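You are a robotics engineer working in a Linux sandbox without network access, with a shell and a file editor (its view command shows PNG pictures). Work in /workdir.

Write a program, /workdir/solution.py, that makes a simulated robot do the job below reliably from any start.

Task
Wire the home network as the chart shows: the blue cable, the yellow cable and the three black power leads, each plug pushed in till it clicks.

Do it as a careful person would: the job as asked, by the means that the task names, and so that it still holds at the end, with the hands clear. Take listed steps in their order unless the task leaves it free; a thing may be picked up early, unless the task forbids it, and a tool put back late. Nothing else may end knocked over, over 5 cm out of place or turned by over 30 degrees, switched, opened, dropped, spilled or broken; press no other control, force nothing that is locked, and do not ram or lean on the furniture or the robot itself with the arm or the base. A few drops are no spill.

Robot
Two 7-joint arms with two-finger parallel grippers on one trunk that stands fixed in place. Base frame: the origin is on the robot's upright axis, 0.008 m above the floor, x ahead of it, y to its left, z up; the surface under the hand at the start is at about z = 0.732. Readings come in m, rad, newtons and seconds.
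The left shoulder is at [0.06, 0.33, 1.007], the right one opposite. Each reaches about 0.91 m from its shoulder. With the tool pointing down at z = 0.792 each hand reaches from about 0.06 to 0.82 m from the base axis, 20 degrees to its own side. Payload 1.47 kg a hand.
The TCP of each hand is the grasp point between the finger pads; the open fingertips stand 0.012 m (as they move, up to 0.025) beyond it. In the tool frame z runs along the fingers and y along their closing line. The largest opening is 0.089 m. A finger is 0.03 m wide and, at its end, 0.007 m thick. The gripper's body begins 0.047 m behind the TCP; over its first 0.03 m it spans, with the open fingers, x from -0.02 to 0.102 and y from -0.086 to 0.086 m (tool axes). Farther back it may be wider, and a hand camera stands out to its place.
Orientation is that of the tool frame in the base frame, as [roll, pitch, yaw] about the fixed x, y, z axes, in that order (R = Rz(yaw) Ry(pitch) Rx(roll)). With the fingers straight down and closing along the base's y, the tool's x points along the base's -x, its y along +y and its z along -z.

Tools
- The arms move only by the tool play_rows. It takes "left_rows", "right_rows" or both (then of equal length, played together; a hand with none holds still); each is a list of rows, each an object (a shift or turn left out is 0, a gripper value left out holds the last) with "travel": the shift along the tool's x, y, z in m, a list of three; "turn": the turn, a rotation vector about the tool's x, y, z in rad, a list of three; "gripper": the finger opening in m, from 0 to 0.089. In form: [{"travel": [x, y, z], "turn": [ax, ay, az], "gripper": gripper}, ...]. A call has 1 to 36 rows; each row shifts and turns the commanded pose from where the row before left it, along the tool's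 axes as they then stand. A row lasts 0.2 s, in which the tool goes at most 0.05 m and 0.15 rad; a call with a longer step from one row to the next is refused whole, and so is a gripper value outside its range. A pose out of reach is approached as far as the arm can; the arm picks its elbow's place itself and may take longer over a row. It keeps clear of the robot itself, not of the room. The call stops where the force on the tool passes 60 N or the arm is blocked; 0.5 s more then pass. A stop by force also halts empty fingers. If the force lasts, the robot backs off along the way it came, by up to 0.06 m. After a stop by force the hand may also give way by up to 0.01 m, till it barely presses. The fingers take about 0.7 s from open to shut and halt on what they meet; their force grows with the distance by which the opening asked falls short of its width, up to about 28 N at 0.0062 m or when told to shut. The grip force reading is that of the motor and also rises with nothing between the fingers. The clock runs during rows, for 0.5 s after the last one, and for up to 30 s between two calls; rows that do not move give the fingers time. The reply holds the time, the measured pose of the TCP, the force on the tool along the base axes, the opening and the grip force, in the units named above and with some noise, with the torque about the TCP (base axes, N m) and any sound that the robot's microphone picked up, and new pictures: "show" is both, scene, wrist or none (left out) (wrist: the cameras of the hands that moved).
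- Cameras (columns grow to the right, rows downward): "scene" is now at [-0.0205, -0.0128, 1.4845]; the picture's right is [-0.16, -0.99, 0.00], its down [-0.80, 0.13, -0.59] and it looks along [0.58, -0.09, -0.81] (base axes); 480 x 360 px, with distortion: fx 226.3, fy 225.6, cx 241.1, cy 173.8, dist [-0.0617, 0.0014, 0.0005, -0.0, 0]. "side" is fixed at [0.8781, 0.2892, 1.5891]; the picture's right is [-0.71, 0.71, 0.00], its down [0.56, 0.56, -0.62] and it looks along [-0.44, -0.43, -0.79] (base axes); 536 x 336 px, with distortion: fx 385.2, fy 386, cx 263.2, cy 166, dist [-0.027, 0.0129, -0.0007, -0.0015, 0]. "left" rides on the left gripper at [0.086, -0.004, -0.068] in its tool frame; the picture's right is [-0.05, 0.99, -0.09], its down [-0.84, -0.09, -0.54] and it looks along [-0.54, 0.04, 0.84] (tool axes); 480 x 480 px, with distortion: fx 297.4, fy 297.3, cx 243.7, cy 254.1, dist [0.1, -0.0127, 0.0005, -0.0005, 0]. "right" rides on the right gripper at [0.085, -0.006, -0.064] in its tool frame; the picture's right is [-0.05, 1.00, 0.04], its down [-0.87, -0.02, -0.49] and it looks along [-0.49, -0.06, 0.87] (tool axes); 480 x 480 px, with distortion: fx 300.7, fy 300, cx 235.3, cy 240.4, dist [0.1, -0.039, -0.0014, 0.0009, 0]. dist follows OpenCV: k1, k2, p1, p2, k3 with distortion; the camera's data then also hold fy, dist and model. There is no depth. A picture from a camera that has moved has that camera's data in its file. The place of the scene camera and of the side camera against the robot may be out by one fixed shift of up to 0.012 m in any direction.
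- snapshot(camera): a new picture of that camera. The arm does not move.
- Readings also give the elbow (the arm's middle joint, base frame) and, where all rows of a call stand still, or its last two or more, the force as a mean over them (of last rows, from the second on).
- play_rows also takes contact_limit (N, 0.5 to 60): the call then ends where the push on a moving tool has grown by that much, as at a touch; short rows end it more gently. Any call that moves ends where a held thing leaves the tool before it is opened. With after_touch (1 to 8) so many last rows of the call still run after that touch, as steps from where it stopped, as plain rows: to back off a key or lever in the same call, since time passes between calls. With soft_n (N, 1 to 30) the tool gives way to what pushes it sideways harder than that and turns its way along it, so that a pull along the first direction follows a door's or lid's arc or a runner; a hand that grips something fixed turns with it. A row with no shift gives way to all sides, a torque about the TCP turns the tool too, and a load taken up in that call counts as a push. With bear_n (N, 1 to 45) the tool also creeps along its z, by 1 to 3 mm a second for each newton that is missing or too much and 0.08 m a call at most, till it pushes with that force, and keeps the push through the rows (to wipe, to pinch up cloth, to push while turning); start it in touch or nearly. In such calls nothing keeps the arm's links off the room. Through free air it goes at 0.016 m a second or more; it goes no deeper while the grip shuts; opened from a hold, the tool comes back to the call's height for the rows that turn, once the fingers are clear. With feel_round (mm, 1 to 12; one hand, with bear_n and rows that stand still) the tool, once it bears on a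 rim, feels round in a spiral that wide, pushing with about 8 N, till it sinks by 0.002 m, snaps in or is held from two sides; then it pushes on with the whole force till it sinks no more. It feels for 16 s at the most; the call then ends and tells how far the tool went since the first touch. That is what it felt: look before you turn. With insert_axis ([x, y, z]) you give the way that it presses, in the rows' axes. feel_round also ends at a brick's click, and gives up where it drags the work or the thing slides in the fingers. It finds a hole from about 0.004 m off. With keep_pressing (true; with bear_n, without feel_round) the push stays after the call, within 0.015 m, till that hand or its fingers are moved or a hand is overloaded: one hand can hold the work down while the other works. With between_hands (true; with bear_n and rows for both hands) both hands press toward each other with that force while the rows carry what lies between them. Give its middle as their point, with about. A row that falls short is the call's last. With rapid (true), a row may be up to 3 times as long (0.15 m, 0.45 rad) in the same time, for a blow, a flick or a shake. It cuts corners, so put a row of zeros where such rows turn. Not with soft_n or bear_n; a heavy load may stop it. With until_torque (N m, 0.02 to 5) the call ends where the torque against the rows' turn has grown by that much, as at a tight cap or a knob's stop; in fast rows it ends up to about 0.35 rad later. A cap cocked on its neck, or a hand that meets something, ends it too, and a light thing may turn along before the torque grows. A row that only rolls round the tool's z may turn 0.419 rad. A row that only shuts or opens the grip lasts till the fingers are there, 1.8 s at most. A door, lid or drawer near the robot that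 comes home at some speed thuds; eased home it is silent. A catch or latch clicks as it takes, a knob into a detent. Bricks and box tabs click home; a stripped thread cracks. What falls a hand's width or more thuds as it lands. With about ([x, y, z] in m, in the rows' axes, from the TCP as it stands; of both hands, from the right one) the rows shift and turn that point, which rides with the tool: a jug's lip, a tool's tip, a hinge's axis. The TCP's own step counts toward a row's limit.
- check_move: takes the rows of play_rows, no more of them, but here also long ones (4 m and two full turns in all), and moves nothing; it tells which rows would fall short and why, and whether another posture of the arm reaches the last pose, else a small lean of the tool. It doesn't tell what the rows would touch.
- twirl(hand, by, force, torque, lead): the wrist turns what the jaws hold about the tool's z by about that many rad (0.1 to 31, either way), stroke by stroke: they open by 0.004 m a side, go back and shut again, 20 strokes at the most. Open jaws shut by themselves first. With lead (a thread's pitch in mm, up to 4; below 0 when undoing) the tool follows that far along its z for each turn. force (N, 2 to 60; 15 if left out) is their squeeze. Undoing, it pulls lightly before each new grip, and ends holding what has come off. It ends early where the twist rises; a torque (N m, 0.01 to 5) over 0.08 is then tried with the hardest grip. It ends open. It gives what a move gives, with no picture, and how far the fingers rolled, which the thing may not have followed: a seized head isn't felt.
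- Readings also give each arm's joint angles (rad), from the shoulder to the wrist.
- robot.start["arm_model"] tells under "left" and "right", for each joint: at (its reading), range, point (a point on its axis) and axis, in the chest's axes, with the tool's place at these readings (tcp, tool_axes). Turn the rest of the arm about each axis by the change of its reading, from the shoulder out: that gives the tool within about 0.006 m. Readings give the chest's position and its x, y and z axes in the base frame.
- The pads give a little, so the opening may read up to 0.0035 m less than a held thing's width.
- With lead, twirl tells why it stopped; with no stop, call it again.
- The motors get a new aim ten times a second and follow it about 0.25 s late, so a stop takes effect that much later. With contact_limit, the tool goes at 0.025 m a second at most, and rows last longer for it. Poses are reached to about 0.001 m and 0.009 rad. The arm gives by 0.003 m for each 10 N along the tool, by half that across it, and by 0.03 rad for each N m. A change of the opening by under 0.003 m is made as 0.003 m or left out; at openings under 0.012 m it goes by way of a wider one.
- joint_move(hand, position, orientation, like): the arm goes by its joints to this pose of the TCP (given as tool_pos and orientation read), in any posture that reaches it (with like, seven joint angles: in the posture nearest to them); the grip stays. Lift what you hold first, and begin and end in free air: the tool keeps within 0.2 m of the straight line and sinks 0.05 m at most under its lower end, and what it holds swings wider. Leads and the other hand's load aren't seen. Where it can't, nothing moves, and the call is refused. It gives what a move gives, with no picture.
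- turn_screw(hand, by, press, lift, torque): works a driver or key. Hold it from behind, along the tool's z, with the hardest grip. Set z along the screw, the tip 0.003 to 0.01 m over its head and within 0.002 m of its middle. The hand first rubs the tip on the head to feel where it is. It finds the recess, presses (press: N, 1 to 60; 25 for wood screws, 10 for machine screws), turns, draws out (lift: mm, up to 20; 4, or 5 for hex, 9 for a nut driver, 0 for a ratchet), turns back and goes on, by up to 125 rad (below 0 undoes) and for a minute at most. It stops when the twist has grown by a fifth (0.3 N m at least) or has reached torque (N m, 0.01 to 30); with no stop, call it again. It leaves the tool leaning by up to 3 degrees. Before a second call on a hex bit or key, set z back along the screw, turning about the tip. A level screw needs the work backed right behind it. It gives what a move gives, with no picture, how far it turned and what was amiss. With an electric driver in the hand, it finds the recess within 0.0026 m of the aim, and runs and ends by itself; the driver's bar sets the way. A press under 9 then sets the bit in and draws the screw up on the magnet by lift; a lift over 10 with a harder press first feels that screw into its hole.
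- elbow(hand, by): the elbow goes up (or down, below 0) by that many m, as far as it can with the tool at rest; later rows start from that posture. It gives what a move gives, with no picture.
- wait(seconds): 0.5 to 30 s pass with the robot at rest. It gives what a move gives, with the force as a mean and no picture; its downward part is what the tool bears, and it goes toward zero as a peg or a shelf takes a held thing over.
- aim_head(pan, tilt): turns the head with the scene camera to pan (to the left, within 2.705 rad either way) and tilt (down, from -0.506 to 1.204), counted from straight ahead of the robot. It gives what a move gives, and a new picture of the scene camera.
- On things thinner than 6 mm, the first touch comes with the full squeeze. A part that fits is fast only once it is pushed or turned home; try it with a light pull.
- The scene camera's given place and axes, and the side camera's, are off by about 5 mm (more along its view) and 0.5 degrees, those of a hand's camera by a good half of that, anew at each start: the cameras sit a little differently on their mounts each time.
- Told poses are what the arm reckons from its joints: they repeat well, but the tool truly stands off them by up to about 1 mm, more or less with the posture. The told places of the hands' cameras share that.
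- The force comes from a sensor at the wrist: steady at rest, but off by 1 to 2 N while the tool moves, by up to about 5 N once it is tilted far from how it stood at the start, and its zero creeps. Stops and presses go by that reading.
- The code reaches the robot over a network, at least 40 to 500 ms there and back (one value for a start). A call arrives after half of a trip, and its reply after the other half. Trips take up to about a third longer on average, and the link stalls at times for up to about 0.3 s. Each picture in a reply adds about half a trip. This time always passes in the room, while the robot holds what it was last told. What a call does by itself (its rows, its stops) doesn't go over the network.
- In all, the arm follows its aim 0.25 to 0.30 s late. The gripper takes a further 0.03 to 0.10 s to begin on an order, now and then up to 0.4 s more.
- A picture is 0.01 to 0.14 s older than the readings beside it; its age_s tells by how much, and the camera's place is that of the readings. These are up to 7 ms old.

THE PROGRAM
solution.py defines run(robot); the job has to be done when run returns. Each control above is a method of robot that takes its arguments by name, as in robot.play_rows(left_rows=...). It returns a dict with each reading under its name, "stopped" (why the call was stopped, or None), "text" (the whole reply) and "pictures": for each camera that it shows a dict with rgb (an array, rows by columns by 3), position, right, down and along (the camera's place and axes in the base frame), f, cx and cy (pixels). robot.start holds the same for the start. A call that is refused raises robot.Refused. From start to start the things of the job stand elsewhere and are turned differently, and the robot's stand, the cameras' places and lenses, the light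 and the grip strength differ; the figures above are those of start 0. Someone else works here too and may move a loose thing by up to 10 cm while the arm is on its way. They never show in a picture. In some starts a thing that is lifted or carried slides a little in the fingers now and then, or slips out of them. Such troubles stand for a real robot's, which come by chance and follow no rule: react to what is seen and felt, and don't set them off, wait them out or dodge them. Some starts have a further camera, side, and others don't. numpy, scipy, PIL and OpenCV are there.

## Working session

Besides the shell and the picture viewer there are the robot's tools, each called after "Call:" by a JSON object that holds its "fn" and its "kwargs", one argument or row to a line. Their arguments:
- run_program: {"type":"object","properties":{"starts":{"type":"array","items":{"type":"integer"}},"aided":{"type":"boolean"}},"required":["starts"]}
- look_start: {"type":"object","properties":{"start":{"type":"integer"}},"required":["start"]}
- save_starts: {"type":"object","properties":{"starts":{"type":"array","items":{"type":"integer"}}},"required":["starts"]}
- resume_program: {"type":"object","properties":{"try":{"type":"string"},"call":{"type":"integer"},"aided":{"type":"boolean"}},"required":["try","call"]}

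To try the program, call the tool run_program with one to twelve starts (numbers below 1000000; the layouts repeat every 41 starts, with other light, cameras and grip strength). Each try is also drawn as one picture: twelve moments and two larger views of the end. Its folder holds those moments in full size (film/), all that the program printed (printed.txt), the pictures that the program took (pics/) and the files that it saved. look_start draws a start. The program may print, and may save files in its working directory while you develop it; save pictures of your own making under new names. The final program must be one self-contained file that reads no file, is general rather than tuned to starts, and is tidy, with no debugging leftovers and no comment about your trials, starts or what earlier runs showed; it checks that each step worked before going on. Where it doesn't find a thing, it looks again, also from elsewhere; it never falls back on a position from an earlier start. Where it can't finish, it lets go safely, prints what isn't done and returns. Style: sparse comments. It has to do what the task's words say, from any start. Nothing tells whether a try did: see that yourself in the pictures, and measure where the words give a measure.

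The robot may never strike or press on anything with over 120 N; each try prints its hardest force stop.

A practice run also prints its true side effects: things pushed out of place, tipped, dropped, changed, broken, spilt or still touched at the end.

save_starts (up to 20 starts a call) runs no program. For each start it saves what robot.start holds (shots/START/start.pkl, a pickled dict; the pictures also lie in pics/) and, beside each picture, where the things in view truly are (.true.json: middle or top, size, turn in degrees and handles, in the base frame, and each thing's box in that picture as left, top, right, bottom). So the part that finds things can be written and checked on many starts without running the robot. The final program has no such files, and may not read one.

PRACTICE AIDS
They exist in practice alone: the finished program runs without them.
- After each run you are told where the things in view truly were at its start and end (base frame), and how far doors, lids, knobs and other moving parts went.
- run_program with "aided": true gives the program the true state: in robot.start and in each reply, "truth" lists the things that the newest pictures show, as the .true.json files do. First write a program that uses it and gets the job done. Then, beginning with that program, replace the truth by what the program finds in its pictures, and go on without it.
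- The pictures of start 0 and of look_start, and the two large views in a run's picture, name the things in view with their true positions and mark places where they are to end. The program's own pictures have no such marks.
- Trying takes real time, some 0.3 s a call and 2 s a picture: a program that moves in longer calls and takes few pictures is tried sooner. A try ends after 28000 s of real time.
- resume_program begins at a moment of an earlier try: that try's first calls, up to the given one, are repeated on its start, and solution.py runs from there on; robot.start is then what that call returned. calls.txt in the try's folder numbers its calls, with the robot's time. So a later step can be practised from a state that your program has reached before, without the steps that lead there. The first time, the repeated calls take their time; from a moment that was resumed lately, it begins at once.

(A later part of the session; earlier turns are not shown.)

```bash
cd /workdir/dev; sed -n 283,382p p7_job.py; cat w.sh s.sh v.sh p.sh; cat wrap.py
```

```text
            return False
        self.park(OTHER[hand])
        self.arms.set_elbow(hand, ELBOW_LOW)
        grasp = self.choose_grasp(hand, plug, views, to_use)
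        self.visits.append(plug.place)
        if not grasp or misses % 3 == (0 if grasp.clutter > 0.13 or self.bench.margin(plug.place) < 0 else 2):
            if self.tow(plug, views, 0.14 if grasp and misses < 2 else 0.3) or not grasp:
                return False
        if self.pick(hand, plug, grasp):
            self.visits.pop()
            if unsure and hand == plug.end:
                self.tug()
        return self.hold is not None

    def reach_round(self, hand, plug, grasp):
        """Brings the open fingers round a plug, if it is still in its place. Tells how far they fell short."""
        arms, goal = self.arms, grasp.stance
        self.grasps.append(goal[:3])
        if not arms.move({hand: self.over(hand, backed(goal, 0.042))}, 0.03, grasp.width + PLAY, look=True):
            return np.inf
        view, at_rest = paint(arms.view(hand), self.bench), arms.force(hand)
        pose, match = climb(lambda poses: outline_match([view], plug.colour, poses, 0.0015),
                            plug.pose, [0.0007, 0.0007, 0, 0.03, 0, 0], 1)
        dbg('hover', match, (pose - plug.pose)[:4] * 1000)
        if match < 0.4 * plug.match or np.linalg.norm(pose[:3] - plug.place) > 0.004:
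            dbg('MOVED', match, (pose - plug.pose)[:4] * 1000)
            return np.inf
        for above, step, force in ((0.014, 0.005, 6), (0, 0.002, 5), (0, 0.002, 5)):
            arms.guarded(hand, [backed(goal, above)], step, force)
            short = np.linalg.norm(arms.now[hand][:3] - goal[:3])
            if short < 0.002 or np.linalg.norm(arms.force(hand) - at_rest) > 3:
                break
        return short

    def pick(self, hand, plug, grasp):
        arms, round_nose = self.arms, plug.colour == 'black'
        short = self.reach_round(hand, plug, grasp)
        spare = arms.grip(hand, 0) - grasp.width if short < 0.005 else -1
        dbg('pick short %.4f spare %.4f' % (short, spare), arms.force(hand), arms.reading[hand + '_grasp_force'])
        if not -0.003 < spare < (0.014 if grasp.endwise else 0.0055):
            arms.grip(hand, grasp.width + PLAY)
            self.withdraw(hand)
            return False
        square = -0.0009 < spare < 0.0016 or round_nose and spare > 0.004
        (point, tool), (yaw, tilt, lean) = tool_pose(arms.reading, hand), grasp.stance[3:]
        if not grasp.endwise:
            tilt = np.arctan(-(plug.axis @ tool[:, 2]) / (plug.axis @ tool[:, 0]))
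            plug.pose[2] = max(plug.pose[2], self.bench.table + plug.kind.half[2] + spare / 2 * (spare > 0.0016))
            plug.rolls = 0 if round_nose or square else (1, 1, -1, -1)[plug.tries % 4]
        elif plug.rolls:
            tilt, plug.rolls = -tilt, plug.rolls - np.sign(plug.rolls)
        if grasp.endwise: dbg('END', plug.rolls)  # dbg
        self.hold = Hold(hand, plug, grasp, (plug.tip - point) @ tool * [1, grasp.endwise, 1],
                         yaw - self.bench.yaw - wrap(plug.pose[3] - self.bench.yaw), tilt, lean,
                         grasp.ready and square and short < 0.004)
        arms.guarded(hand, [backed(arms.now[hand], 0.028)], 0.008, 12)
        return self.holding()

    def holding(self):
        if self.hold and self.arms.opening(self.hold.hand) < min(0.009, 0.75 * self.hold.grasp.width):
            dbg('LOST', self.arms.opening(self.hold.hand))
            self.release()
        return self.hold is not None

    def release(self):
        hold, self.hold = self.hold, None
        self.arms.grip(hold.hand, max(hold.grasp.width + PLAY, self.arms.opening(hold.hand) + 0.006))
        self.withdraw(hold.hand)

    def held(self):
        """The held plug's tip and yaw; its pose is brought up to date."""
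        hold, now = self.hold, self.arms.now[self.hold.hand]
        tip, yaw, kind = now[:3] + tool_axes(*now[3:]) @ hold.tip, now[3] - hold.turn, hold.plug.kind
        hold.plug.pose = np.r_[tip - heading(yaw) * (kind.half[0] + kind.nose), yaw, 0, 0]
        return tip, yaw

    def carry(self, *goals):
        """Carries the held plug through the stances; if its cord catches, tries once more from higher up."""
        hand = self.hold.hand
        for height in (CARRY_HEIGHT, 2 * CARRY_HEIGHT):
            way = self.over(hand, goals[0], height + self.hold.tip[2]) + list(goals[1:])
            arrived = self.arms.guarded(hand, way, 0.03, 9)
            if not arrived:
                dbg('SNAG', tell(self, self.hold.plug), self.arms.force(hand))
                self.arms.guarded(hand, [moved(self.arms.now[hand], 0.012 * unit(self.arms.force(hand)))], 0.004, 25)
            self.held()
            if not self.holding() or arrived:
                return self.hold is not None
        return False

    def lay_down(self, clear_of=None):
        """Lays the held plug on a bare spot: out of another plug's way, else where a hand can go on to its socket."""
        arms, hold, bench = self.arms, self.hold, self.bench
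        plug, yaw = hold.plug, self.held()[1]
        along, out, turn = lattice(np.arange(-0.03, 0.77, 0.015), np.arange(0.08, 0.255, 0.01), span(0.5, 0.5)).T
        yaws = bench.yaw + np.clip(yaw - bench.yaw + turn, -1.9, 1.9)
        places = bench.point(along, out, 0.003)
        tips = places + heading(yaws) * (plug.kind.half[0] + plug.kind.nose) + UP * (plug.kind.half[2] - 0.0025)
        stances, way = hold.at(tips, yaws), places - plug.place
        cost = np.linalg.norm(way, axis=1) + np.maximum(0, -way @ plug.axis) + 0.06 * np.abs(turn)
#!/bin/sh
# w.sh dir from to : one line per step
awk -v a=${2:-0} -v b=${3:-99999} '{c=substr($1,3)+0; if(c>=a && c<=b) print}' /workdir/runs/$1/dbg.txt | python3 -c "
import sys,re
o=''
for l in sys.stdin:
    m=re.match(r'\[c(\d+) t(\d+) r\d+\] (\S+) ?(.*)',l.strip())
    if not m: continue
    c,t,k,r=m.groups(); w=r.split()
    if k in('FETCH','SHIFT'): o+='\nc%s %s %s %s->%s'%(c,k[0],w[0][0],w[1]+')'+('!' if 'ERR' in r else ''),w[w.index('socket')+1])
    elif k=='grasp': o+=' g%s/%s'%(w[-5],w[-3].lstrip('0'))
    elif k=='inspect' and 'ERR' in r: o+=' '+r[r.index('ERR'):r.index(')')]
    elif k=='inspect:': o+=' NONE'
    elif k=='pick' and (float(w[1])>.003 or not -.0009<float(w[3])<.0016): o+=' short%s spare%s'%(w[1],w[3])
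    elif k=='width' and not -.0009<float(w[0])<.0013: o+=' width'+w[0]
    elif k=='END': o+=' END'
    elif k=='push': o+=' %s%s:%.0f'%('p'*w[0].isdigit(),w[0],float(w[2]))
    elif k=='FEEL': o+=' F:'+w[1]
    elif k=='SEATED': o+=' OK'
    elif k=='lay': o+=' lay(%d,%d,%d c%.2f)'%(float(w[1])*1e3,float(w[2])*1e3,float(w[3])*57.3,float(w[5]))
    elif k=='tow' and w[0]=='cord': o+=' tow%s/%s'%(w[3],w[5])
    elif k=='pinch': o+=' pinch'+w[0]
    elif k=='PAIRS': o+=' PAIRS'+w[-1]
    elif k=='HEARD' and 'snap' not in r: o+=' <'+r[:12]+'>'
    elif k=='STOP' and 'sank' not in r and 'snap' not in r: o+=' STOP:'+r[9:50]
    elif k in('SNAG','LOST','MOVED','MIX','UNSEATED','shove','JOINT_MOVE','SHORT','CRASH','haul','SNARED','UNREACHABLE'): o+=' '+k
print(o)
"
#!/bin/sh
# s.sh run starts... : only the steps that were not plain
r=$1; shift
for s in "$@"; do echo "== $s"; ./w.sh ${r}_start$s | sed 's/ JOINT_MOVE//g; s/ERR [-0-9. ]* t9[01] //' | grep -v -E '^c[0-9]+ F . [a-z0-9(),!-]*>[0-9]+ g1/[.0-9]* (PAIRS1 )?(p14:[-0-9]* )(F12:[0-9]* )?(R9:[0-9]* )?(B16:[0-9]* )?(B21:[0-9]* )?OK$' | grep -v -E '^c[0-9]+ [SF] . [a-z0-9(),!-]*>[0-9]+ g0/[.0-9]* (END )?(PAIRS1 )?lay\([^)]*\)$' | cut -c1-230 | tail -n +2; done
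#!/bin/sh
# v.sh dir from to : compact log
awk -v a=${2:-0} -v b=${3:-99999} '{c=substr($1,3)+0; if(c>=a && c<=b) print}' /workdir/runs/$1/dbg.txt | grep -v -e ' survey ' -e ' hover ' -e HEARD.snap -e 'sank and bears' -e ' sockets ' -e ' chart '| sed -e 's/np.float64//g' -e 's/ r[0-9]*\]/]/' -e 's/hand out of reach, approached as far as the arm can//' -e 's/(1 is at the shoulder)//' -e 's/; the commanded pose is now the measured one//' -e 's/  */ /g' | cut -c1-170
awk -v a=$2 -v b=$3 '{c=substr($1,3)+0; if(c>=a && c<=b) print}' ../runs/$1/dbg.txt | grep -E '\] (push|SPOIL|before|STOP|SEATED|HEARD)' | grep -v -E 'sank' | sed -E "s/^\[c([0-9]+) t([0-9]+) r[0-9]+\] /\1 t\2 /; s/push //; s/depth [-0-9.]* //; s/ +/ /g; s/\[ /[/g; s/\. / /g; s/\.\]/]/g; s/ \]/]/g; s/before [^ ]* m[^)]*\)/before/" | cut -c1-150


import pickle as _pk, time as _tm, traceback as _tb
_run = run
class _Proxy:
    def __init__(s, robot):
        s._r = robot; s.start = robot.start; s.Refused = robot.Refused; s.t0 = _tm.time(); s.n = 0; s.t = 0; s.truth = {}
        s.f = open('log.pks', 'wb'); s._put('start', {}, robot.start)
    def _put(s, name, k, r):
        r = dict(r)
        r['pictures'] = {c: {**p, 'rgb': cv2.imencode('.jpg', p['rgb'][..., ::-1], [1, 96, cv2.IMWRITE_JPEG_SAMPLING_FACTOR, cv2.IMWRITE_JPEG_SAMPLING_FACTOR_444])[1], 'jpg': 1} for c, p in (r.get('pictures') or {}).items()}
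        if r.get('truth'): s.truth[s.n] = r['truth']
        tag = '/'.join(f.name for f in _tb.extract_stack()[-8:-2] if f.name not in ('call', 'move', 'run', '<module>', 'view', 'work', 'step'))
        _pk.dump((tag, name, r, k), s.f); s.f.flush()
    def __getattr__(s, name):
        def f(**k):
            r = getattr(s._r, name)(**k)
            if name == 'check_move': return r
            s.n += 1; s._put(name, k, r); s.t = r.get('t', s.t)
            if r.get('heard'): dbg('HEARD', r['heard'])
            if r.get('stopped') and 'changed by as much' not in r['stopped']: dbg('STOP', r['stopped'][:170])
            if name == 'joint_move': dbg('JOINT_MOVE')
            for l in r['text'].split('\n'):
                if 'out of reach' in l: dbg('SHORT', l[:250])
            return r
        return f
def tell(job, p, fine=False):
    if p.pose is None: return None
    s, d, h = job.bench.coordinates(p.place) * 1000
    o = '%s%d(%d,%d,%d,%d m%.2f' % (p.colour[2], job.plugs.index(p), s, d, h, np.degrees(wrap(p.pose[3] - job.bench.yaw)), p.match)
    T = [t for n, ts in _P.truth.items() if n > _P.n - (1 if fine else 4) for t in ts if 'plug' in t['name'] and p.colour in t['name']]
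    if T:
        t = min(T, key=lambda t: np.linalg.norm(t['centre'] - p.place)); a = heading(np.radians(t['yaw'] + 90))
        e = (p.place - t['centre'] + a * .0015 * (p.colour != 'black')) * 1000; ay = np.degrees(wrap(p.pose[3] - np.radians(t['yaw'] + 90)))
        if fine or np.linalg.norm(e) > 8 or abs(ay) > 20: o += ' %s %.1f %.1f %.1f %d t%d' % ('e' if np.linalg.norm(e) < 3 and abs(ay) < 6 else 'ERR', e @ a, np.cross(a, e)[2], e[2], ay, t['tilt'])
    return o + ')'
def truly(job):
    h = job.hold; b = job.bench; p, R = tool_pose(job.arms.reading, h.hand); mouth = job.sockets[h.plug.socket]
    o = 'tip %s rot %s F %s w %.1f' % (np.round((job.held()[0] - mouth) @ b.axes.T * 1000, 1), np.round(np.degrees(job.arms.now[h.hand] - job.before_socket(0))[3:]).astype(int), np.round(job.arms.force(h.hand) @ b.axes.T).astype(int), job.arms.opening(h.hand) * 1000)
    T = [t for t in _P.truth.get(_P.n, []) if 'plug' in t['name'] and h.plug.colour in t['name']]
    if T:
        t = min(T, key=lambda t: np.linalg.norm(t['centre'] - p))
        o += ' true %s %d %d slip %d' % (np.round((t['centre'] - mouth) @ b.axes.T * 1000).astype(int), t['tilt'] - 90, t['yaw'] + 90 - np.degrees(b.yaw), ((t['centre'] - p) @ R)[0] * 1000)
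    return o
def dbg(*a):
    with np.printoptions(precision=3, suppress=True, linewidth=400):
        print('[c%d t%.0f r%.0f]' % (_P.n, _P.t, _tm.time() - _P.t0), *[round(float(x), 4) if isinstance(x, float) else x for x in a], flush=True, file=_D)
_step = Wiring.step
def _logged_step(job):
    with open('state.pks', 'ab') as f:
        _pk.dump((_P.n, job.bench.row, job.bench.table, job.sockets, job.links, job.arms.shift, job.arms.cast, dict(job.arms.now),
                  [dict(vars(p)) for p in job.plugs]), f)
    if _tm.time() - _P.t0 > _LIMIT: raise Stuck('dev time limit')
    try:
        return _step(job)
    except (Stuck, _P.Refused):
        raise
    except Exception:
        dbg('CRASH', _tb.format_exc()); _P.crashes = getattr(_P, '__dict__').get('crashes', 0) + 1
        if _P.crashes > 2: raise Stuck('crashes')
        if job.hold: job.set_down()
Wiring.step = _logged_step
_LIMIT = 3200
_BEHIND = False
def _experiment():
    def work(job):
        job.find_devices(); job.read_links(); job.survey()
        with open('state.pks', 'ab') as f:
            _pk.dump((_P.n, job.bench.row, job.bench.table, job.sockets, job.links, job.arms.shift, job.arms.cast, dict(job.arms.now), [dict(vars(p)) for p in job.plugs]), f)
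        dbg('CAST', job.arms.cast, [np.round([f[0] for f in job.arms.fits[h]], 2) for h in HANDS])
        for p in job.plugs[:2] + job.plugs[6:9:2] + job.plugs[7:8]:
            if p.match: job.inspect(job.nearest_hand(p.place), p)
        job.plugs = []
    Wiring.work = work; Wiring.finish = lambda job: None
def run(robot):
    global _P, _D, _BEHIND, _LIMIT
    _D = open('dbg.txt', 'w'); _P = _Proxy(robot)
    # _experiment()
    _run(_P)
    print('real time %.0f' % (_tm.time() - _P.t0))
```

```bash
cd /workdir/dev; ./s.sh 021 106 109 112 113 115 110 118 120 127 116 117 2>&1 | cut -c1-260
```

```text
== 106
c101 S r a1(522,154,7,-72)->7 g0/.100 short0.0032 spare0.0002 lay(570,100,-78 c0.00)
c139 F r a2(159,181,7,107)->8 SHORT g1/.000 p14:8 OK
c160 S l l6(151,86,7,77)->1 SHORT g0/.017 lay(75,110,69 c0.00)
c179 F l a0(61,175,7,111)->5 SHORT g1/.000 p14:8 OK
c221 F l a4(42,59,7,77)->0 SHORT g1/.000 p14:6 OK
c242 F l l6(58,221,7,81)->1 SHORT g1/.000 p14:6 SHORT R9:11 OK SHORT
c266 F r l7(424,198,7,-102)->2 SHORT g1/.042 p14:11 R9:17 OK
c348 F l u8(132,270,7,96)->4 SHORT g1/.000 p14:8 R9:12 OK SHORT
== 109
c28 F r a5(541,125,5,-105)->6 ERR -1.3 -0.1 -2.4 8 t92 g1/.031 short0.0008 spare0.0025 PAIRS1 lay(585,180,-85 c0.00)
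== 112
c28 S l a2(141,25,5,63)->8 SHORT g0/.000 PAIRS1 lay(135,140,94 c0.00)
c52 S r a5(588,11,7,-68)->6 SHORT g0/.024 END lay(615,80,-63 c0.01)
c72 F r a5(616,81,7,-68)->6 SHORT g1/.000 p14:10 OK
c112 F r a4(126,180,7,85)->8 SHORT g0/.000 SHORT shortinf spare-1.0000 SHORT
c144 F r a4(169,136,7,81)->8 SHORT g1/.000 short0.0009 spare0.0045 p14:-1 F12:4 R9:8 OK
c189 F l l6(10,234,7,85)->1 SHORT g1/.000 p14:-1 F12:10 OK
c212 F l l7(392,247,7,-105)->2 SHORT g1/.000 p14:-0 F12:11 OK
c299 F l u8(104,189,7,111)->4 g1/.045 short0.0032 spare0.0002 SNAG SNAG lay(120,80,37 c0.00)
c322 F l u8(99,128,7,81)->4 g1/.135 tow0.0937/0.1829 pinch0.0
c340 F l u8(100,127,7,81)->4 g0/.042 lay(105,190,84 c0.00) SNAG SNAG
== 113
c177 F l l7(405,200,7,-91)->2 g0/.000 short0.0005 spare-0.0011 END lay(360,250,-88 c0.00) STOP:n row 1 (left hand): the held thing left  SNAG LOST
c297 F l u8(134,280,7,114)->4 g1/.000 p14:3 F12:3 R9:6 B17:6 B22:10 OK
== 115
c134 F l l7(393,215,7,-88)->2 g0/.000 short0.0012 spare-0.0290
c151 F l l7(381,216,7,-92)->2 g0/.000 short0.0005 spare-0.0011 END lay(390,180,-86 c0.01)
c274 F l u8(142,281,7,87)->4 g1/.000 <thud> STOP:n row 6 (left hand): the held thing left  SNAG LOST
== 110
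c28 F r a1(546,164,6,-137)->6 g1/.000 PAIRS1 p14:3 R9:5 B17:5 B22:9 OK
c79 F l a4(134,130,7,87)->8 g1/.000 p14:4 R9:6 B17:6 B22:10 OK
c101 F l a2(28,179,7,91)->5 g1/.000 p14:1 F12:4 R9:5 B17:5 B22:9 OK
c126 F l a0(13,129,7,136)->0 g1/.002 p14:2 F12:3 R9:3 B17:3 B22:6
== 118
c28 S r a5(645,13,6,-78)->9 SHORT g0/.015 END lay(660,100,-74 c0.00)
c46 F r a1(539,214,7,-105)->6 g1/.000 PAIRS1 p14:3 R9:5 B17:5 B22:9 OK
c78 F r a4(100,113,7,86)->8 SHORT g1/.079 p14:3 R9:4 B17:4 B22:8 OK
c102 F l a2(19,160,7,97)->5 g1/.015 p14:2 F12:3 R9:3 B17:3 B22:8 OK
c127 F l a0(40,194,7,86)->0 g1/.010 p14:5 R9:5 B17:6 B22:9 OK
c149 S l u8(148,286,7,101)->4 SHORT g0/.045 lay(120,250,106 c0.00)
c168 F l l6(-47,240,7,108)->1 g1/.014 p14:5 R9:7 B17:7 B22:8
== 120
c28 F r a5(488,58,5,-86)->6 g1/.000 p14:3 R9:4 B17:4 B22:9 OK
c49 F l a2(180,83,7,86)->8 g1/.000 p14:3 R9:4 B17:4 B22:8 OK
c91 F l a0(104,184,7,71)->5 g1/.000 p14:4 R9:5 B17:5 B22:9 OK
c113 S l u8(-12,168,7,71)->4 g1/.010 lay(-30,220,63 c0.00)
c132 F l a4(-10,136,7,123)->0 g1/.017 p14:0 F12:3 R9:4 B17:4 B22:8 OK
c157 F l l6(106,142,7,86)->1 g1/.001 p14:6 R9:7 B17:11 OK
c196 F r l7(408,126,7,-71)->2 g1/.000 SNAG SNAG lay(210,90,-20 c0.00) MIX
c218 F l l7(214,85,7,-11)->2 g1/.082 SNAG SNAG lay(165,80,-11 c0.00) SNAG SNAG
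c246 F l l7(227,81,7,-14)->2 g0/.029 lay(165,80,-12 c0.00) SNAG SNAG
c270 F r u9(551,181,7,-74)->10 g0/.024 short0.0063 spare-1.0000
c286 S r a1(543,198,7,-93)->7 g0/.000 END SHORT SHORT SHORT PAIRS2 lay(720,190,-96 c0.00) SHORT SNAG SHORT SNAG
c311 F r u9(571,153,7,-97)->10 SHORT g1/.005 SHORT p14:-3 SHORT F12:-4 SHORT F12:-4 SHORT F12:-4 lay(570,220,-98 c0.00)
c344 F r a3(525,97,7,-93)->9 g1/.000 PAIRS1 p14:2 F12:4 R9:4 B17:4 B22:4
== 127
c29 S l a0(36,284,5,58)->0 SHORT g0/.000 PAIRS1 lay(-30,220,87 c0.00)
c56 F r a3(504,207,7,-76)->6 g0/.026 short0.0105 spare-1.0000
c110 F r a3(484,168,7,-72)->6 g1/.000 p14:-1 F12:4 R9:4 B17:8 OK
c134 F r a2(150,54,7,17)->8 g1/.000 p14:-1 F12:4 R9:5 B17:8 OK
c160 F l a4(60,130,7,54)->5 SHORT SHORT g1/.000 p14:4 R9:5 B17:7 B22:9 OK
c183 F l l6(35,194,7,58)->1 SHORT SHORT g1/.000 p14:6 R9:7 B17:7 B22:12 OK
c206 F l a0(-35,222,7,65)->0 SHORT g1/.000 p14:1 F12:4 R9:4 B17:9 OK
c252 F r a5(604,159,7,-102)!->7 g1/.000 p14:-0 F12:2 R9:2 B17:2 B22:7 OK
c322 F l u8(92,228,7,118)->4 SHORT g1/.000 p14:1 F12:6 R9:6 B17:6 B22:6
== 116
c47 F r a5(513,55,7,-81)->6 g1/.000 p14:3 R9:4 B17:4 B22:9 OK
c131 F l a2(31,179,7,90)->5 g1/.000 p14:4 R9:5 B17:5 B22:10 OK
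c172 F r a4(49,248,7,68)->8 SHORT g1/.005 p14:4 R9:4 B17:4 B22:8 OK
c196 F l a0(-15,73,7,57)->0 g1/.000 p14:4 R9:5 B17:5 B22:10 OK
c218 F l l6(161,231,7,102)->1 g1/.000 p14:2 F12:7 R9:8 B17:9 B22:13 OK
c244 F r l7(409,159,7,-81)->2 g1/.018 p14:6 R9:7 B17:7 B22:12 OK
c286 F r a3(546,80,7,-77)->9 g1/.000 p14:3 R9:4 B17:4 B22:9 OK
c308 F r a1(659,159,7,-89)->7 g1/.000 p14:3 R9:4 B17:4 B22:9 OK
c330 F r u9(586,217,7,-85)->10 g1/.000 p14:0 F12:7 R9:7 B17:7 B22:12 OK
c356 F l u8(137,275,7,94)->4 g1/.000 p14:4 F12:6 R9:7 B17:7 B22:7
== 117
c47 S l l7(384,167,7,-102)->2 ERR -3.4 0.7 -0.6 0 t88 g0/.031 lay(345,250,-96 c0.05)
c66 F r a1(538,196,7,-121)->6 g1/.000 PAIRS1 p14:4 R9:5 B17:5 B22:9 OK
c94 F l a4(225,63,7,77)->8 g1/.000 p14:4 R9:5 B17:5 B22:9 OK
c117 F l a2(80,68,7,92)->5 g1/.000 p14:4 R9:5 B17:5 B22:7 SHORT
```

```bash
cd /workdir/dev; ./w.sh 021_start121 | cut -c1-260; cat ../runs/021_start121/printed.txt; ls ../runs/021_start121
```

```text
 JOINT_MOVE JOINT_MOVE MIX MIX MIX MIX MIX MIX
c28 S r a5(578,7,5,-76)->7 SHORT g0/.034 END PAIRS1 lay(630,90,-59 c0.00)
c53 S l u8(-30,286,7,114)->4 g0/.048 lay(-30,240,110 c0.00)
c72 S r l7(493,182,7,-88)->2 g0/.007 lay(570,190,-84 c0.00)
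c92 F r a3(570,105,7,-133)->6 SHORT g1/.015 p14:8 OK
c113 F l a4(85,39,7,84)->5 SHORT g0/.000 lay(195,140,86 c0.00)
c132 F l a4(182,142,7,106)->5 g1/.008 p14:-1 F12:8 OK
c154 F r a2(112,182,7,88)->8 SHORT g1/.037 p14:9 OK
c175 F l a0(22,116,7,31)->0 g1/.000 p14:9 OK haul
c195 F l l6(56,229,7,95)!->1 NONE haul
c203 F l l6(56,229,7,95)!->1 NONE
c211 F r l7(573,189,7,-80)->2 g0/.011 lay(360,160,-79 c0.01)
c230 F l l7(360,159,7,-76)->2 g1/.003 p14:11 OK
c251 S l l6(-105,251,7,91)->1 g0/.019 lay(-30,190,95 c0.00)
c270 F r a5(769,96,7,-76)->7 SHORT SHORT SHORT g1/.000 p14:8 OK
c292 F r a1(708,118,7,-61)->9 SHORT g1/.000 p14:8 OK
c312 F r u9(549,261,7,-95)->10 g1/.000 p14:10 OK haul pinch0.0041 haul pinch0.0037 haul pinch0.0041 haul
c401 F l l6(157,276,7,-151)!->1 ERR -1.3 -0.3 -1.4 21 t90 g1/.000 short0.0010 spare-0.0017 lay(210,250,-106 c0.00)
c420 F l l6(210,250,7,-125)->1 ERR -1.4 -0.1 -1.4 18 t90 g0/.000 short0.0010 spare-0.0009 END lay(240,210,-106 c0.00)
c438 F l l6(242,218,7,-103)->1 ERR -0.9 0.4 -1.4 15 t90 g1/.000 short0.0006 spare-0.0017 lay(255,180,-101 c0.00) haul
c465 F l l6(255,182,7,-88)->1 ERR -0.2 0.6 -1.4 9 t90 SHORT g0/.000 short0.0008 spare-0.0009 END lay(270,220,-84 c0.00)
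c484 F l l6(268,221,7,-103)->1 ERR -0.9 0.1 -1.4 8 t90 g1/.000 short0.0007 spare-0.0017 lay(285,180,-101 c0.00)
c502 F r l6(283,180,7,-84)->1 SHORT g0/.000 MOVED shortinf spare-1.0000 SHORT SHORT
c520 F r l6(284,179,7,-84)->1 SHORT g0/.000 short0.0008 spare-0.0009 END lay(285,220,-84 c0.00) JOINT_MOVE haul haul
Not done: a yellow plug is not plugged in
Not done: a blue plug is not plugged in
real time 1721
calls.txt
dbg.txt
film
film.png
log.pks
pics
printed.txt
solution.py
state.pks
```

```bash
cd /workdir/dev; sh v.sh 021_start120 196 400; cat ../runs/021_start120/printed.txt
```

```text
[c196 t513] FETCH right l7(408,126,7,-71 m0.82) socket 2 tries 2 
[c200 t522] inspect l7(408,125,6,-72 m0.78 e -0.7 1.2 0.8 -1 t90) raw 5.0 [-0.03 -0. ]
[c200 t522] grasp [-1.341 0.12 0.1 ] cost -0.30 ready 1 blocked 0.000 width 0.015
[c204 t533] pick short 0.0005 spare 0.0006 [-0.3 0.6 0.4] 28.0
[c206 t544] SNAG l7(408,125,6,-72 m0.78) [ 0.4 -3.5 -0.7]
[c208 t550] SNAG l7(229,105,67,-17 m0.78) [ 0.7 -3.4 -1.8]
[c209 t551] lay down 0.21 0.09 -0.3597 crowd 0.0002
[c218 t574] MIX ['a1(565,200,7,-97 m0.82)', 'a3(419,102,7,-67 m0.76)']
[c218 t574] FETCH left l7(214,85,7,-11 m0.71) socket 2 tries 3 
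[c222 t582] inspect l7(213,87,9,-11 m0.66 e -1.0 0.4 -1.5 0 t91) raw 9.2 [0.105 0.12 ]
[c223 t584] elbow left 0.0307 0.0066 [ 0.003 0.761 0.613 1.368 -0.321 1.333 -2.58 ]
[c223 t584] grasp [-0.268 0.12 0.1 ] cost 0.44 ready 1 blocked 0.082 width 0.015
[c227 t592] pick short 0.0008 spare 0.0014 [-0.3 -0.9 0.7] 28.3
[c229 t597] SNAG l7(213,87,9,-11 m0.66) [ 0. -3.9 -0.7]
[c231 t602] SNAG l7(213,93,66,-7 m0.66) [ 0.4 -4.9 -2.2]
[c232 t603] lay down 0.165 0.08 -0.1946 crowd 0.0001
[c233 t606] SNAG l7(224,91,128,-7 m0.66) [ 0.5 -5.1 -1.2]
[c235 t610] SNAG l7(212,84,96,-8 m0.66) [ 0.5 -4.5 -2.2]
[c246 t639] JOINT_MOVE
[c246 t639] FETCH left l7(227,81,7,-14 m0.69) socket 2 tries 4 
[c250 t646] inspect l7(226,80,8,-8 m0.81 e -1.3 0.0 -0.5 0 t87) raw 8.2 [-0.045 -0.22 ]
[c251 t648] elbow left 0.0538 0.0057 [ 0.129 0.74 0.457 1.342 -0.213 1.325 -2.625]
[c251 t648] grasp [-0.218 0.12 0. ] cost 0.58 ready 0 blocked 0.029 width 0.015
[c255 t656] pick short 0.0002 spare 0.0010 [-0.3 -3.2 2.1] 28.2
[c256 t658] lay down 0.165 0.08 -0.2198 crowd 0.0
[c257 t661] SNAG l7(225,84,33,-8 m0.81) [ 0. -4.5 -0.2]
[c259 t666] SNAG l7(228,82,66,-8 m0.81) [ 0.2 -4.3 -1.8]
[c270 t696] JOINT_MOVE
[c270 t696] FETCH right u9(551,181,7,-74 m0.84) socket 10 tries 1 
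[c274 t703] inspect u9(551,180,6,-75 m0.82 e -0.2 0.9 -0.2 0 t87) raw 6.8 [-0.06 -0. ]
[c275 t705] elbow right -0.0603 -0.0032 [-1.134 0.838 1.477 2.114 -0.771 1.304 -2.327]
[c275 t705] grasp [-1.38 0.04 0. ] cost 0.57 ready 0 blocked 0.024 width 0.015
[c279 t714] pick short 0.0063 spare -1.0000 [-0.1 1.1 0.2] 0.0
[c286 t728] SHIFT right a1(543,198,7,-93 m0.79) socket 7 tries 0 unsure
[c290 t736] inspect a1(542,198,6,-93 m0.80 e -0.6 1.4 0.3 0 t90) raw 4.5 [0.045 0.06 ]
[c290 t736] grasp [-0.129 0.35 0. ] cost 0.20 ready 0 blocked 0.000 width 0.028
[c294 t745] pick short 0.0004 spare 0.0001 [-2.1 0.3 3.6] 27.8
[c294 t745] END 0
[c297 t754] SHORT right : row 9 (row 9: the arm would meet the robot's body; short by 0.01 m and 0.0 rad)
[c298 t755] SHORT right : row 1
[c298 t755] elbow right -0.0343 -0.0343 [-2.889 0.442 2.613 3.105 -1.152 0.185 -2.185]
[c299 t756] SHORT right : row 1 (row 1: the arm would meet the robot's body; short by 0.01 m and 0.0 rad)
[c299 t756] tug False a1(618,208,33,-92 m0.80) [] 2
[c299 t756] PAIRS [('a0(284,14,43,0 m0.90)', 'a1(618,208,33,-92 m0.80)'), ('a2(475,14,43,0 m0.91)', 'a3(444,107,7,-78 m0.77)'), ('a4(0,14,43,0 m0.82)', 'a5(378,14,43,0 m0
[c299 t756] lay down 0.72 0.19 -1.6843 crowd 0.0
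[c300 t759] SHORT right : row 3 (row 3: the arm would meet the robot's body; short by 0.017 m and 0.0 rad)
[c300 t759] SNAG a1(618,208,33,-92 m0.80) [-0.2 1.2 -0.2]
[c302 t769] SHORT right : row 9 (row 9: the arm would meet the robot's body; short by 0.017 m and 0.0 rad)
[c302 t769] SNAG a1(616,209,67,-92 m0.80) [-0.4 1.2 0.2]
[c311 t789] FETCH right u9(571,153,7,-97 m0.76) socket 10 tries 2 
[c315 t797] inspect u9(570,153,6,-95 m0.78 e -1.2 0.8 0.8 0 t90) raw 3.8 [0.03 0.21]
[c316 t798] SHORT right : row 1
[c316 t798] elbow right -0.0824 -0.0824 [-2.78 -0.244 2.862 2.073 0.113 1.054 -3.06 ]
[c316 t798] grasp [-1.728 0.04 0. ] cost -0.53 ready 1 blocked 0.005 width 0.015
[c320 t809] pick short 0.0008 spare -0.0002 [0. 0.6 0.4] 28.3
[c323 t820] SHORT right : row 2 (row 2: joint 1, 3, 7 at its end ; short by 0.004 m and 0.035 rad)
[c323 t820] before u9(617,34,42,0 m0.78 ERR -3.4 1.7 1.1 0 t91) tip [2.6 5.8 0.1] rot [ 0 0 -1] F [-1 0 1] w 15.2 true [ 3 30 -1] 1 -1 slip -8
[c324 t822] push 14 depth -2.9 tip [ 2.4 2.9 -0.4] rot [-1 0 -1] F [-1 1 0] w 15.2 true [ 3 27 -1] 1 -1 slip -8
[c327 t837] SHORT right : row 1, 2, 3, 4, 5, 6 (row 1: joint 1, 3, 7 at its end ; short by 0.0 m and 0.0 rad)
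[c327 t837] push F12 depth -4.1 tip [2.3 4.1 0.3] rot [-1 0 -1] F [-1 0 0] w 15.2 true [ 2 28 -1] 1 -1 slip -9
[c330 t852] SHORT right : row 1, 2, 3, 4, 5, 6 (row 1: joint 1, 3, 7 at its end ; short by 0.0 m and 0.0 rad)
[c330 t852] push F12 depth -4.4 tip [2.2 4.4 4.1] rot [-1 0 -1] F [-1 0 0] w 14.8 true [ 2 28 3] 1 -1 slip -9
[c333 t867] SHORT right : row 1, 2, 3, 4, 5, 6 (row 1: joint 1, 3, 7 at its end ; short by 0.0 m and 0.0 rad)
[c333 t867] push F12 depth -3.8 tip [ 1.8 3.8 -0.4] rot [-1 0 -1] F [-1 0 0] w 14.8 true [ 2 28 -2] 1 -1 slip -8
[c335 t876] lay down 0.57 0.22 -1.7176 crowd 0.0
[c344 t899] FETCH right a3(525,97,7,-93 m0.82) socket 9 tries 1 unsure
[c348 t909] inspect a3(525,96,6,-93 m0.90 e -0.4 1.0 0.3 0 t90) raw 4.5 [0.045 0.03 ]
[c348 t909] grasp [-1.701 0.04 0. ] cost -0.55 ready 1 blocked 0.000 width 0.012
[c352 t920] pick short 0.0013 spare 0.0001 [-0.4 0.5 0.6] 27.9
[c355 t937] tug True a3(804,98,34,-90 m0.90) [] 2
[c356 t938] tug True a3(823,98,35,-89 m0.90) [] 2
[c357 t940] tug True a3(843,98,35,-90 m0.90) [] 2
[c358 t941] tug True a3(863,97,34,-89 m0.90) [] 1
[c358 t941] PAIRS [('a0(284,14,43,0 m0.90)', 'a1(714,183,7,-93 m0.92 ERR 11.1 1.6 0.3 0 t90)'), ('a2(475,14,43,0 m0.91)', 'a3(863,97,34,-89 m0.90)'), ('a4(0,14,43,0 m0.82
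[c360 t960] before a3(571,30,42,0 m0.90 ERR -3.9 -0.6 -0.2 0 t91) tip [0.7 4.1 0.3] rot [0 0 0] F [0 0 0] w 12.1 true [ 1 27 -1] 1 0 slip -6
[c361 t962] push 14 depth 2.3 tip [-0.7 -2.3 0.4] rot [0 0 0] F [-1 -1 0] w 12.1 true [ 0 21 0] 1 0 slip -6
[c364 t975] push F12 depth 3.5 tip [-0.6 -3.5 0.5] rot [ 0 -1 0] F [-1 1 0] w 12.1 true [ 0 20 0] 0 0 slip -6
[c365 t982] push R9 depth 4.0 tip [-0.6 -4. 0.3] rot [ 0 -2 0] F [0 8 3] w 12.1 true [ 0 19 0] 0 0 slip -6
[c366 t984] push B17 depth 4.0 tip [-0.6 -4. 0.3] rot [ 0 -2 0] F [ 1 18 9] w 12.1 true [ 0 19 0] -1 0 slip -6
[c367 t986] push B22 depth 4.2 tip [-0.6 -4.2 0.2] rot [ 0 -2 0] F [ 2 23 11] w 12.1 true [ 0 19 0] -1 0 slip -6
Stopped: the rows must be a list of 1 to 36 entries
Not done: a black plug is not plugged in
Not done: a black plug is not plugged in
Not done: a yellow plug is not plugged in
Not done: a blue plug is not plugged in
Not done: a blue plug is not plugged in
real time 1735
```

```bash
cd /workdir/dev; cat sv.py; python3 sv.py 021_start120 28 157 196 218
```

```text
# sv.py run c1 c2 ... : rectified mosaics of the surveys ending at or before these calls
import sys; from util import *; from src import *
d='/workdir/runs/'+sys.argv[1]; L=log2(d); S=[]
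f=open(d+'/state.pks','rb')
while 1:
    try: S.append(pickle.load(f))
    except Exception: break
b=Bench(S[0][1],S[0][2]); shift=S[0][5]; ims=[]
def mosaic(views,px=0.001):
    g=b.point(np.arange(-0.17,0.85,px)[None],np.arange(-0.05,0.36,px)[:,None],0.004); tot=0; W=0
    for v in views:
        im=v.at(v.masked(v.rgb),g); w=np.isfinite(im[...,0])/np.linalg.norm(g-v.eye,axis=2)**40
        tot=tot+np.nan_to_num(im)*w[...,None]; W=W+w
    return np.clip(tot/np.maximum(W,1e-9)[...,None],0,255).astype(np.uint8)
for c in map(int,sys.argv[2:]):
    idx=[i for i in range(c+1) if 'survey' in L[i][0] and L[i][2]['pictures']]
    k=len(idx)-1
    while k and idx[k]-idx[k-1]<4 and idx[-1]-idx[k-1]<8: k-=1
    views=[View(L[i][2],h,shift[h]) for i in idx[k:] for h in L[i][2]['pictures']]
    ims.append(lab(mosaic(views,0.0014),idx[-1]))
save('a',tile(ims,2))
```

View /workdir/v/a.png

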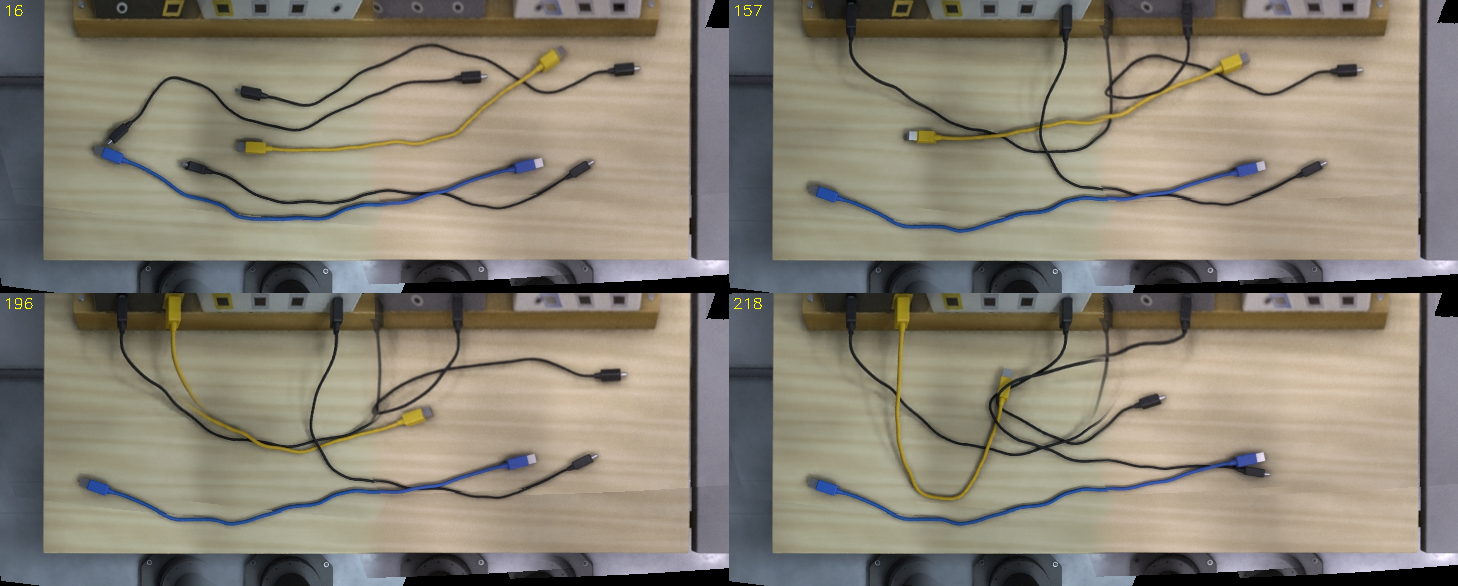

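```bash
cd /workdir/dev; cat pic.py; python3 pic.py 021_start120 220l 221l 222l 248l 249l 250l
```

```text
# pic.py RUN call[l|r] ... : whole wrist pictures
import sys; from util import *
L=log2('/workdir/runs/'+sys.argv[1]); ims=[]
for a in sys.argv[2:]:
    h={'l':'left','r':'right'}[a[-1]]; c=int(a[:-1])
    while h not in L[c][2]['pictures']: c+=1
    ims.append(lab(L[c][2]['pictures'][h]['rgb'],'%d %s'%(c,h)))
save('a',tile(ims,min(3,len(ims))),0.8)
```

View /workdir/v/a.png

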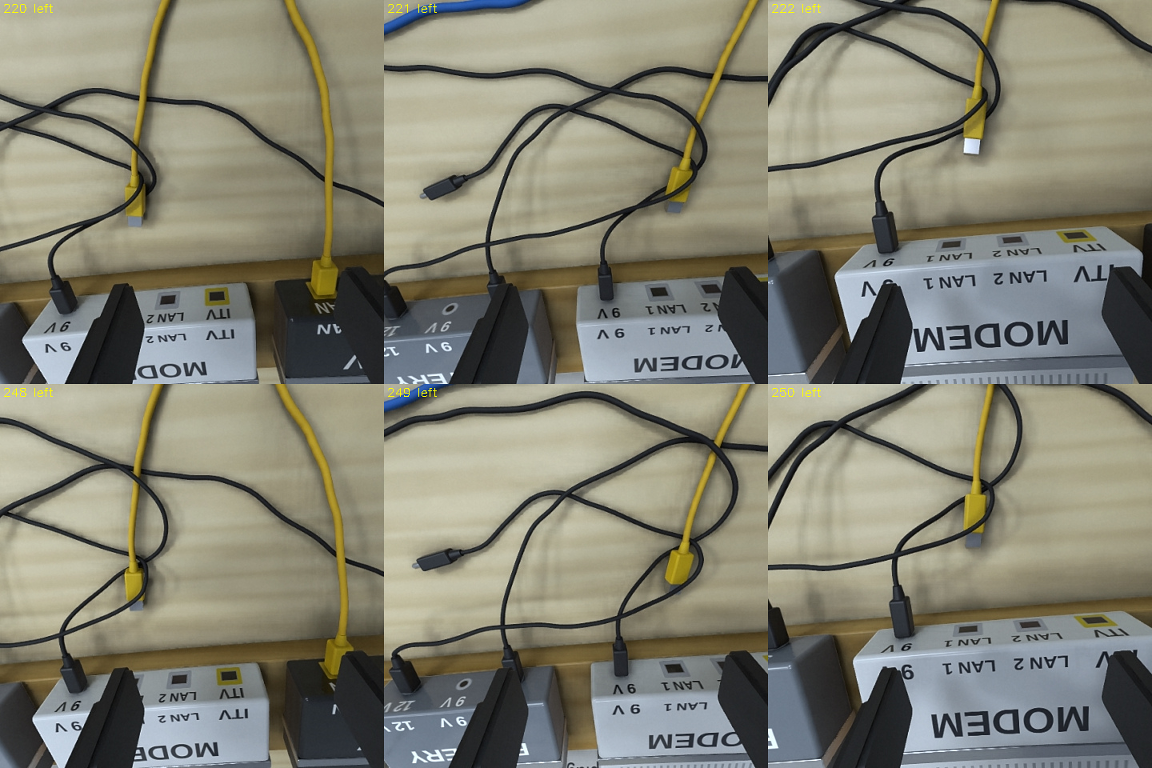

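```bash
cd /workdir/dev; ./w.sh 021_start112 280 | cut -c1-200; sh v.sh 021_start112 299 400 | grep -E 'SNAG|tow|cord|pinch|lay'; python3 sv.py 021_start112 28 250 299 322 340 365
```

```text
 g1/.000 p14:4 R9:8 OK
c299 F l u8(104,189,7,111)->4 g1/.045 short0.0032 spare0.0002 SNAG SNAG lay(120,80,37 c0.00)
c322 F l u8(99,128,7,81)->4 g1/.135 tow0.0937/0.1829 pinch0.0
c340 F l u8(100,127,7,81)->4 g0/.042 lay(105,190,84 c0.00) SNAG SNAG
c361 F l u8(87,154,7,111)->4 g1/.020 p14:-0 F12:11 OK
[c310 t780] SNAG u8(105,189,6,110 m0.67) [ 1.6 3.1 -0.3]
[c312 t784] SNAG u8(147,140,65,61 m0.67) [ 2.2 3. -2. ]
[c313 t786] lay down 0.12 0.08 0.6588 crowd 0.001
[c326 t814] tow cord 16 leash 0.0937 cost 0.1829 [0.189 0.156 0.002]
[c326 t814] tow to [0.174 0.179 0.003] 0.2515 0.2318 -0.3 0.2136
[c329 t819] cord [0.189 0.156 0.004] 4.1411 0.897
[c333 t832] pinch 0.0 0.0095 [1.7 0.4 3.4]
[c349 t870] lay down 0.105 0.19 1.4726 crowd 0.0018
[c350 t873] SNAG u8(99,128,35,80 m0.83) [ 3.3 2.7 -0.7]
[c352 t877] SNAG u8(92,134,63,80 m0.83) [ 4.1 2.9 -2.8]
```

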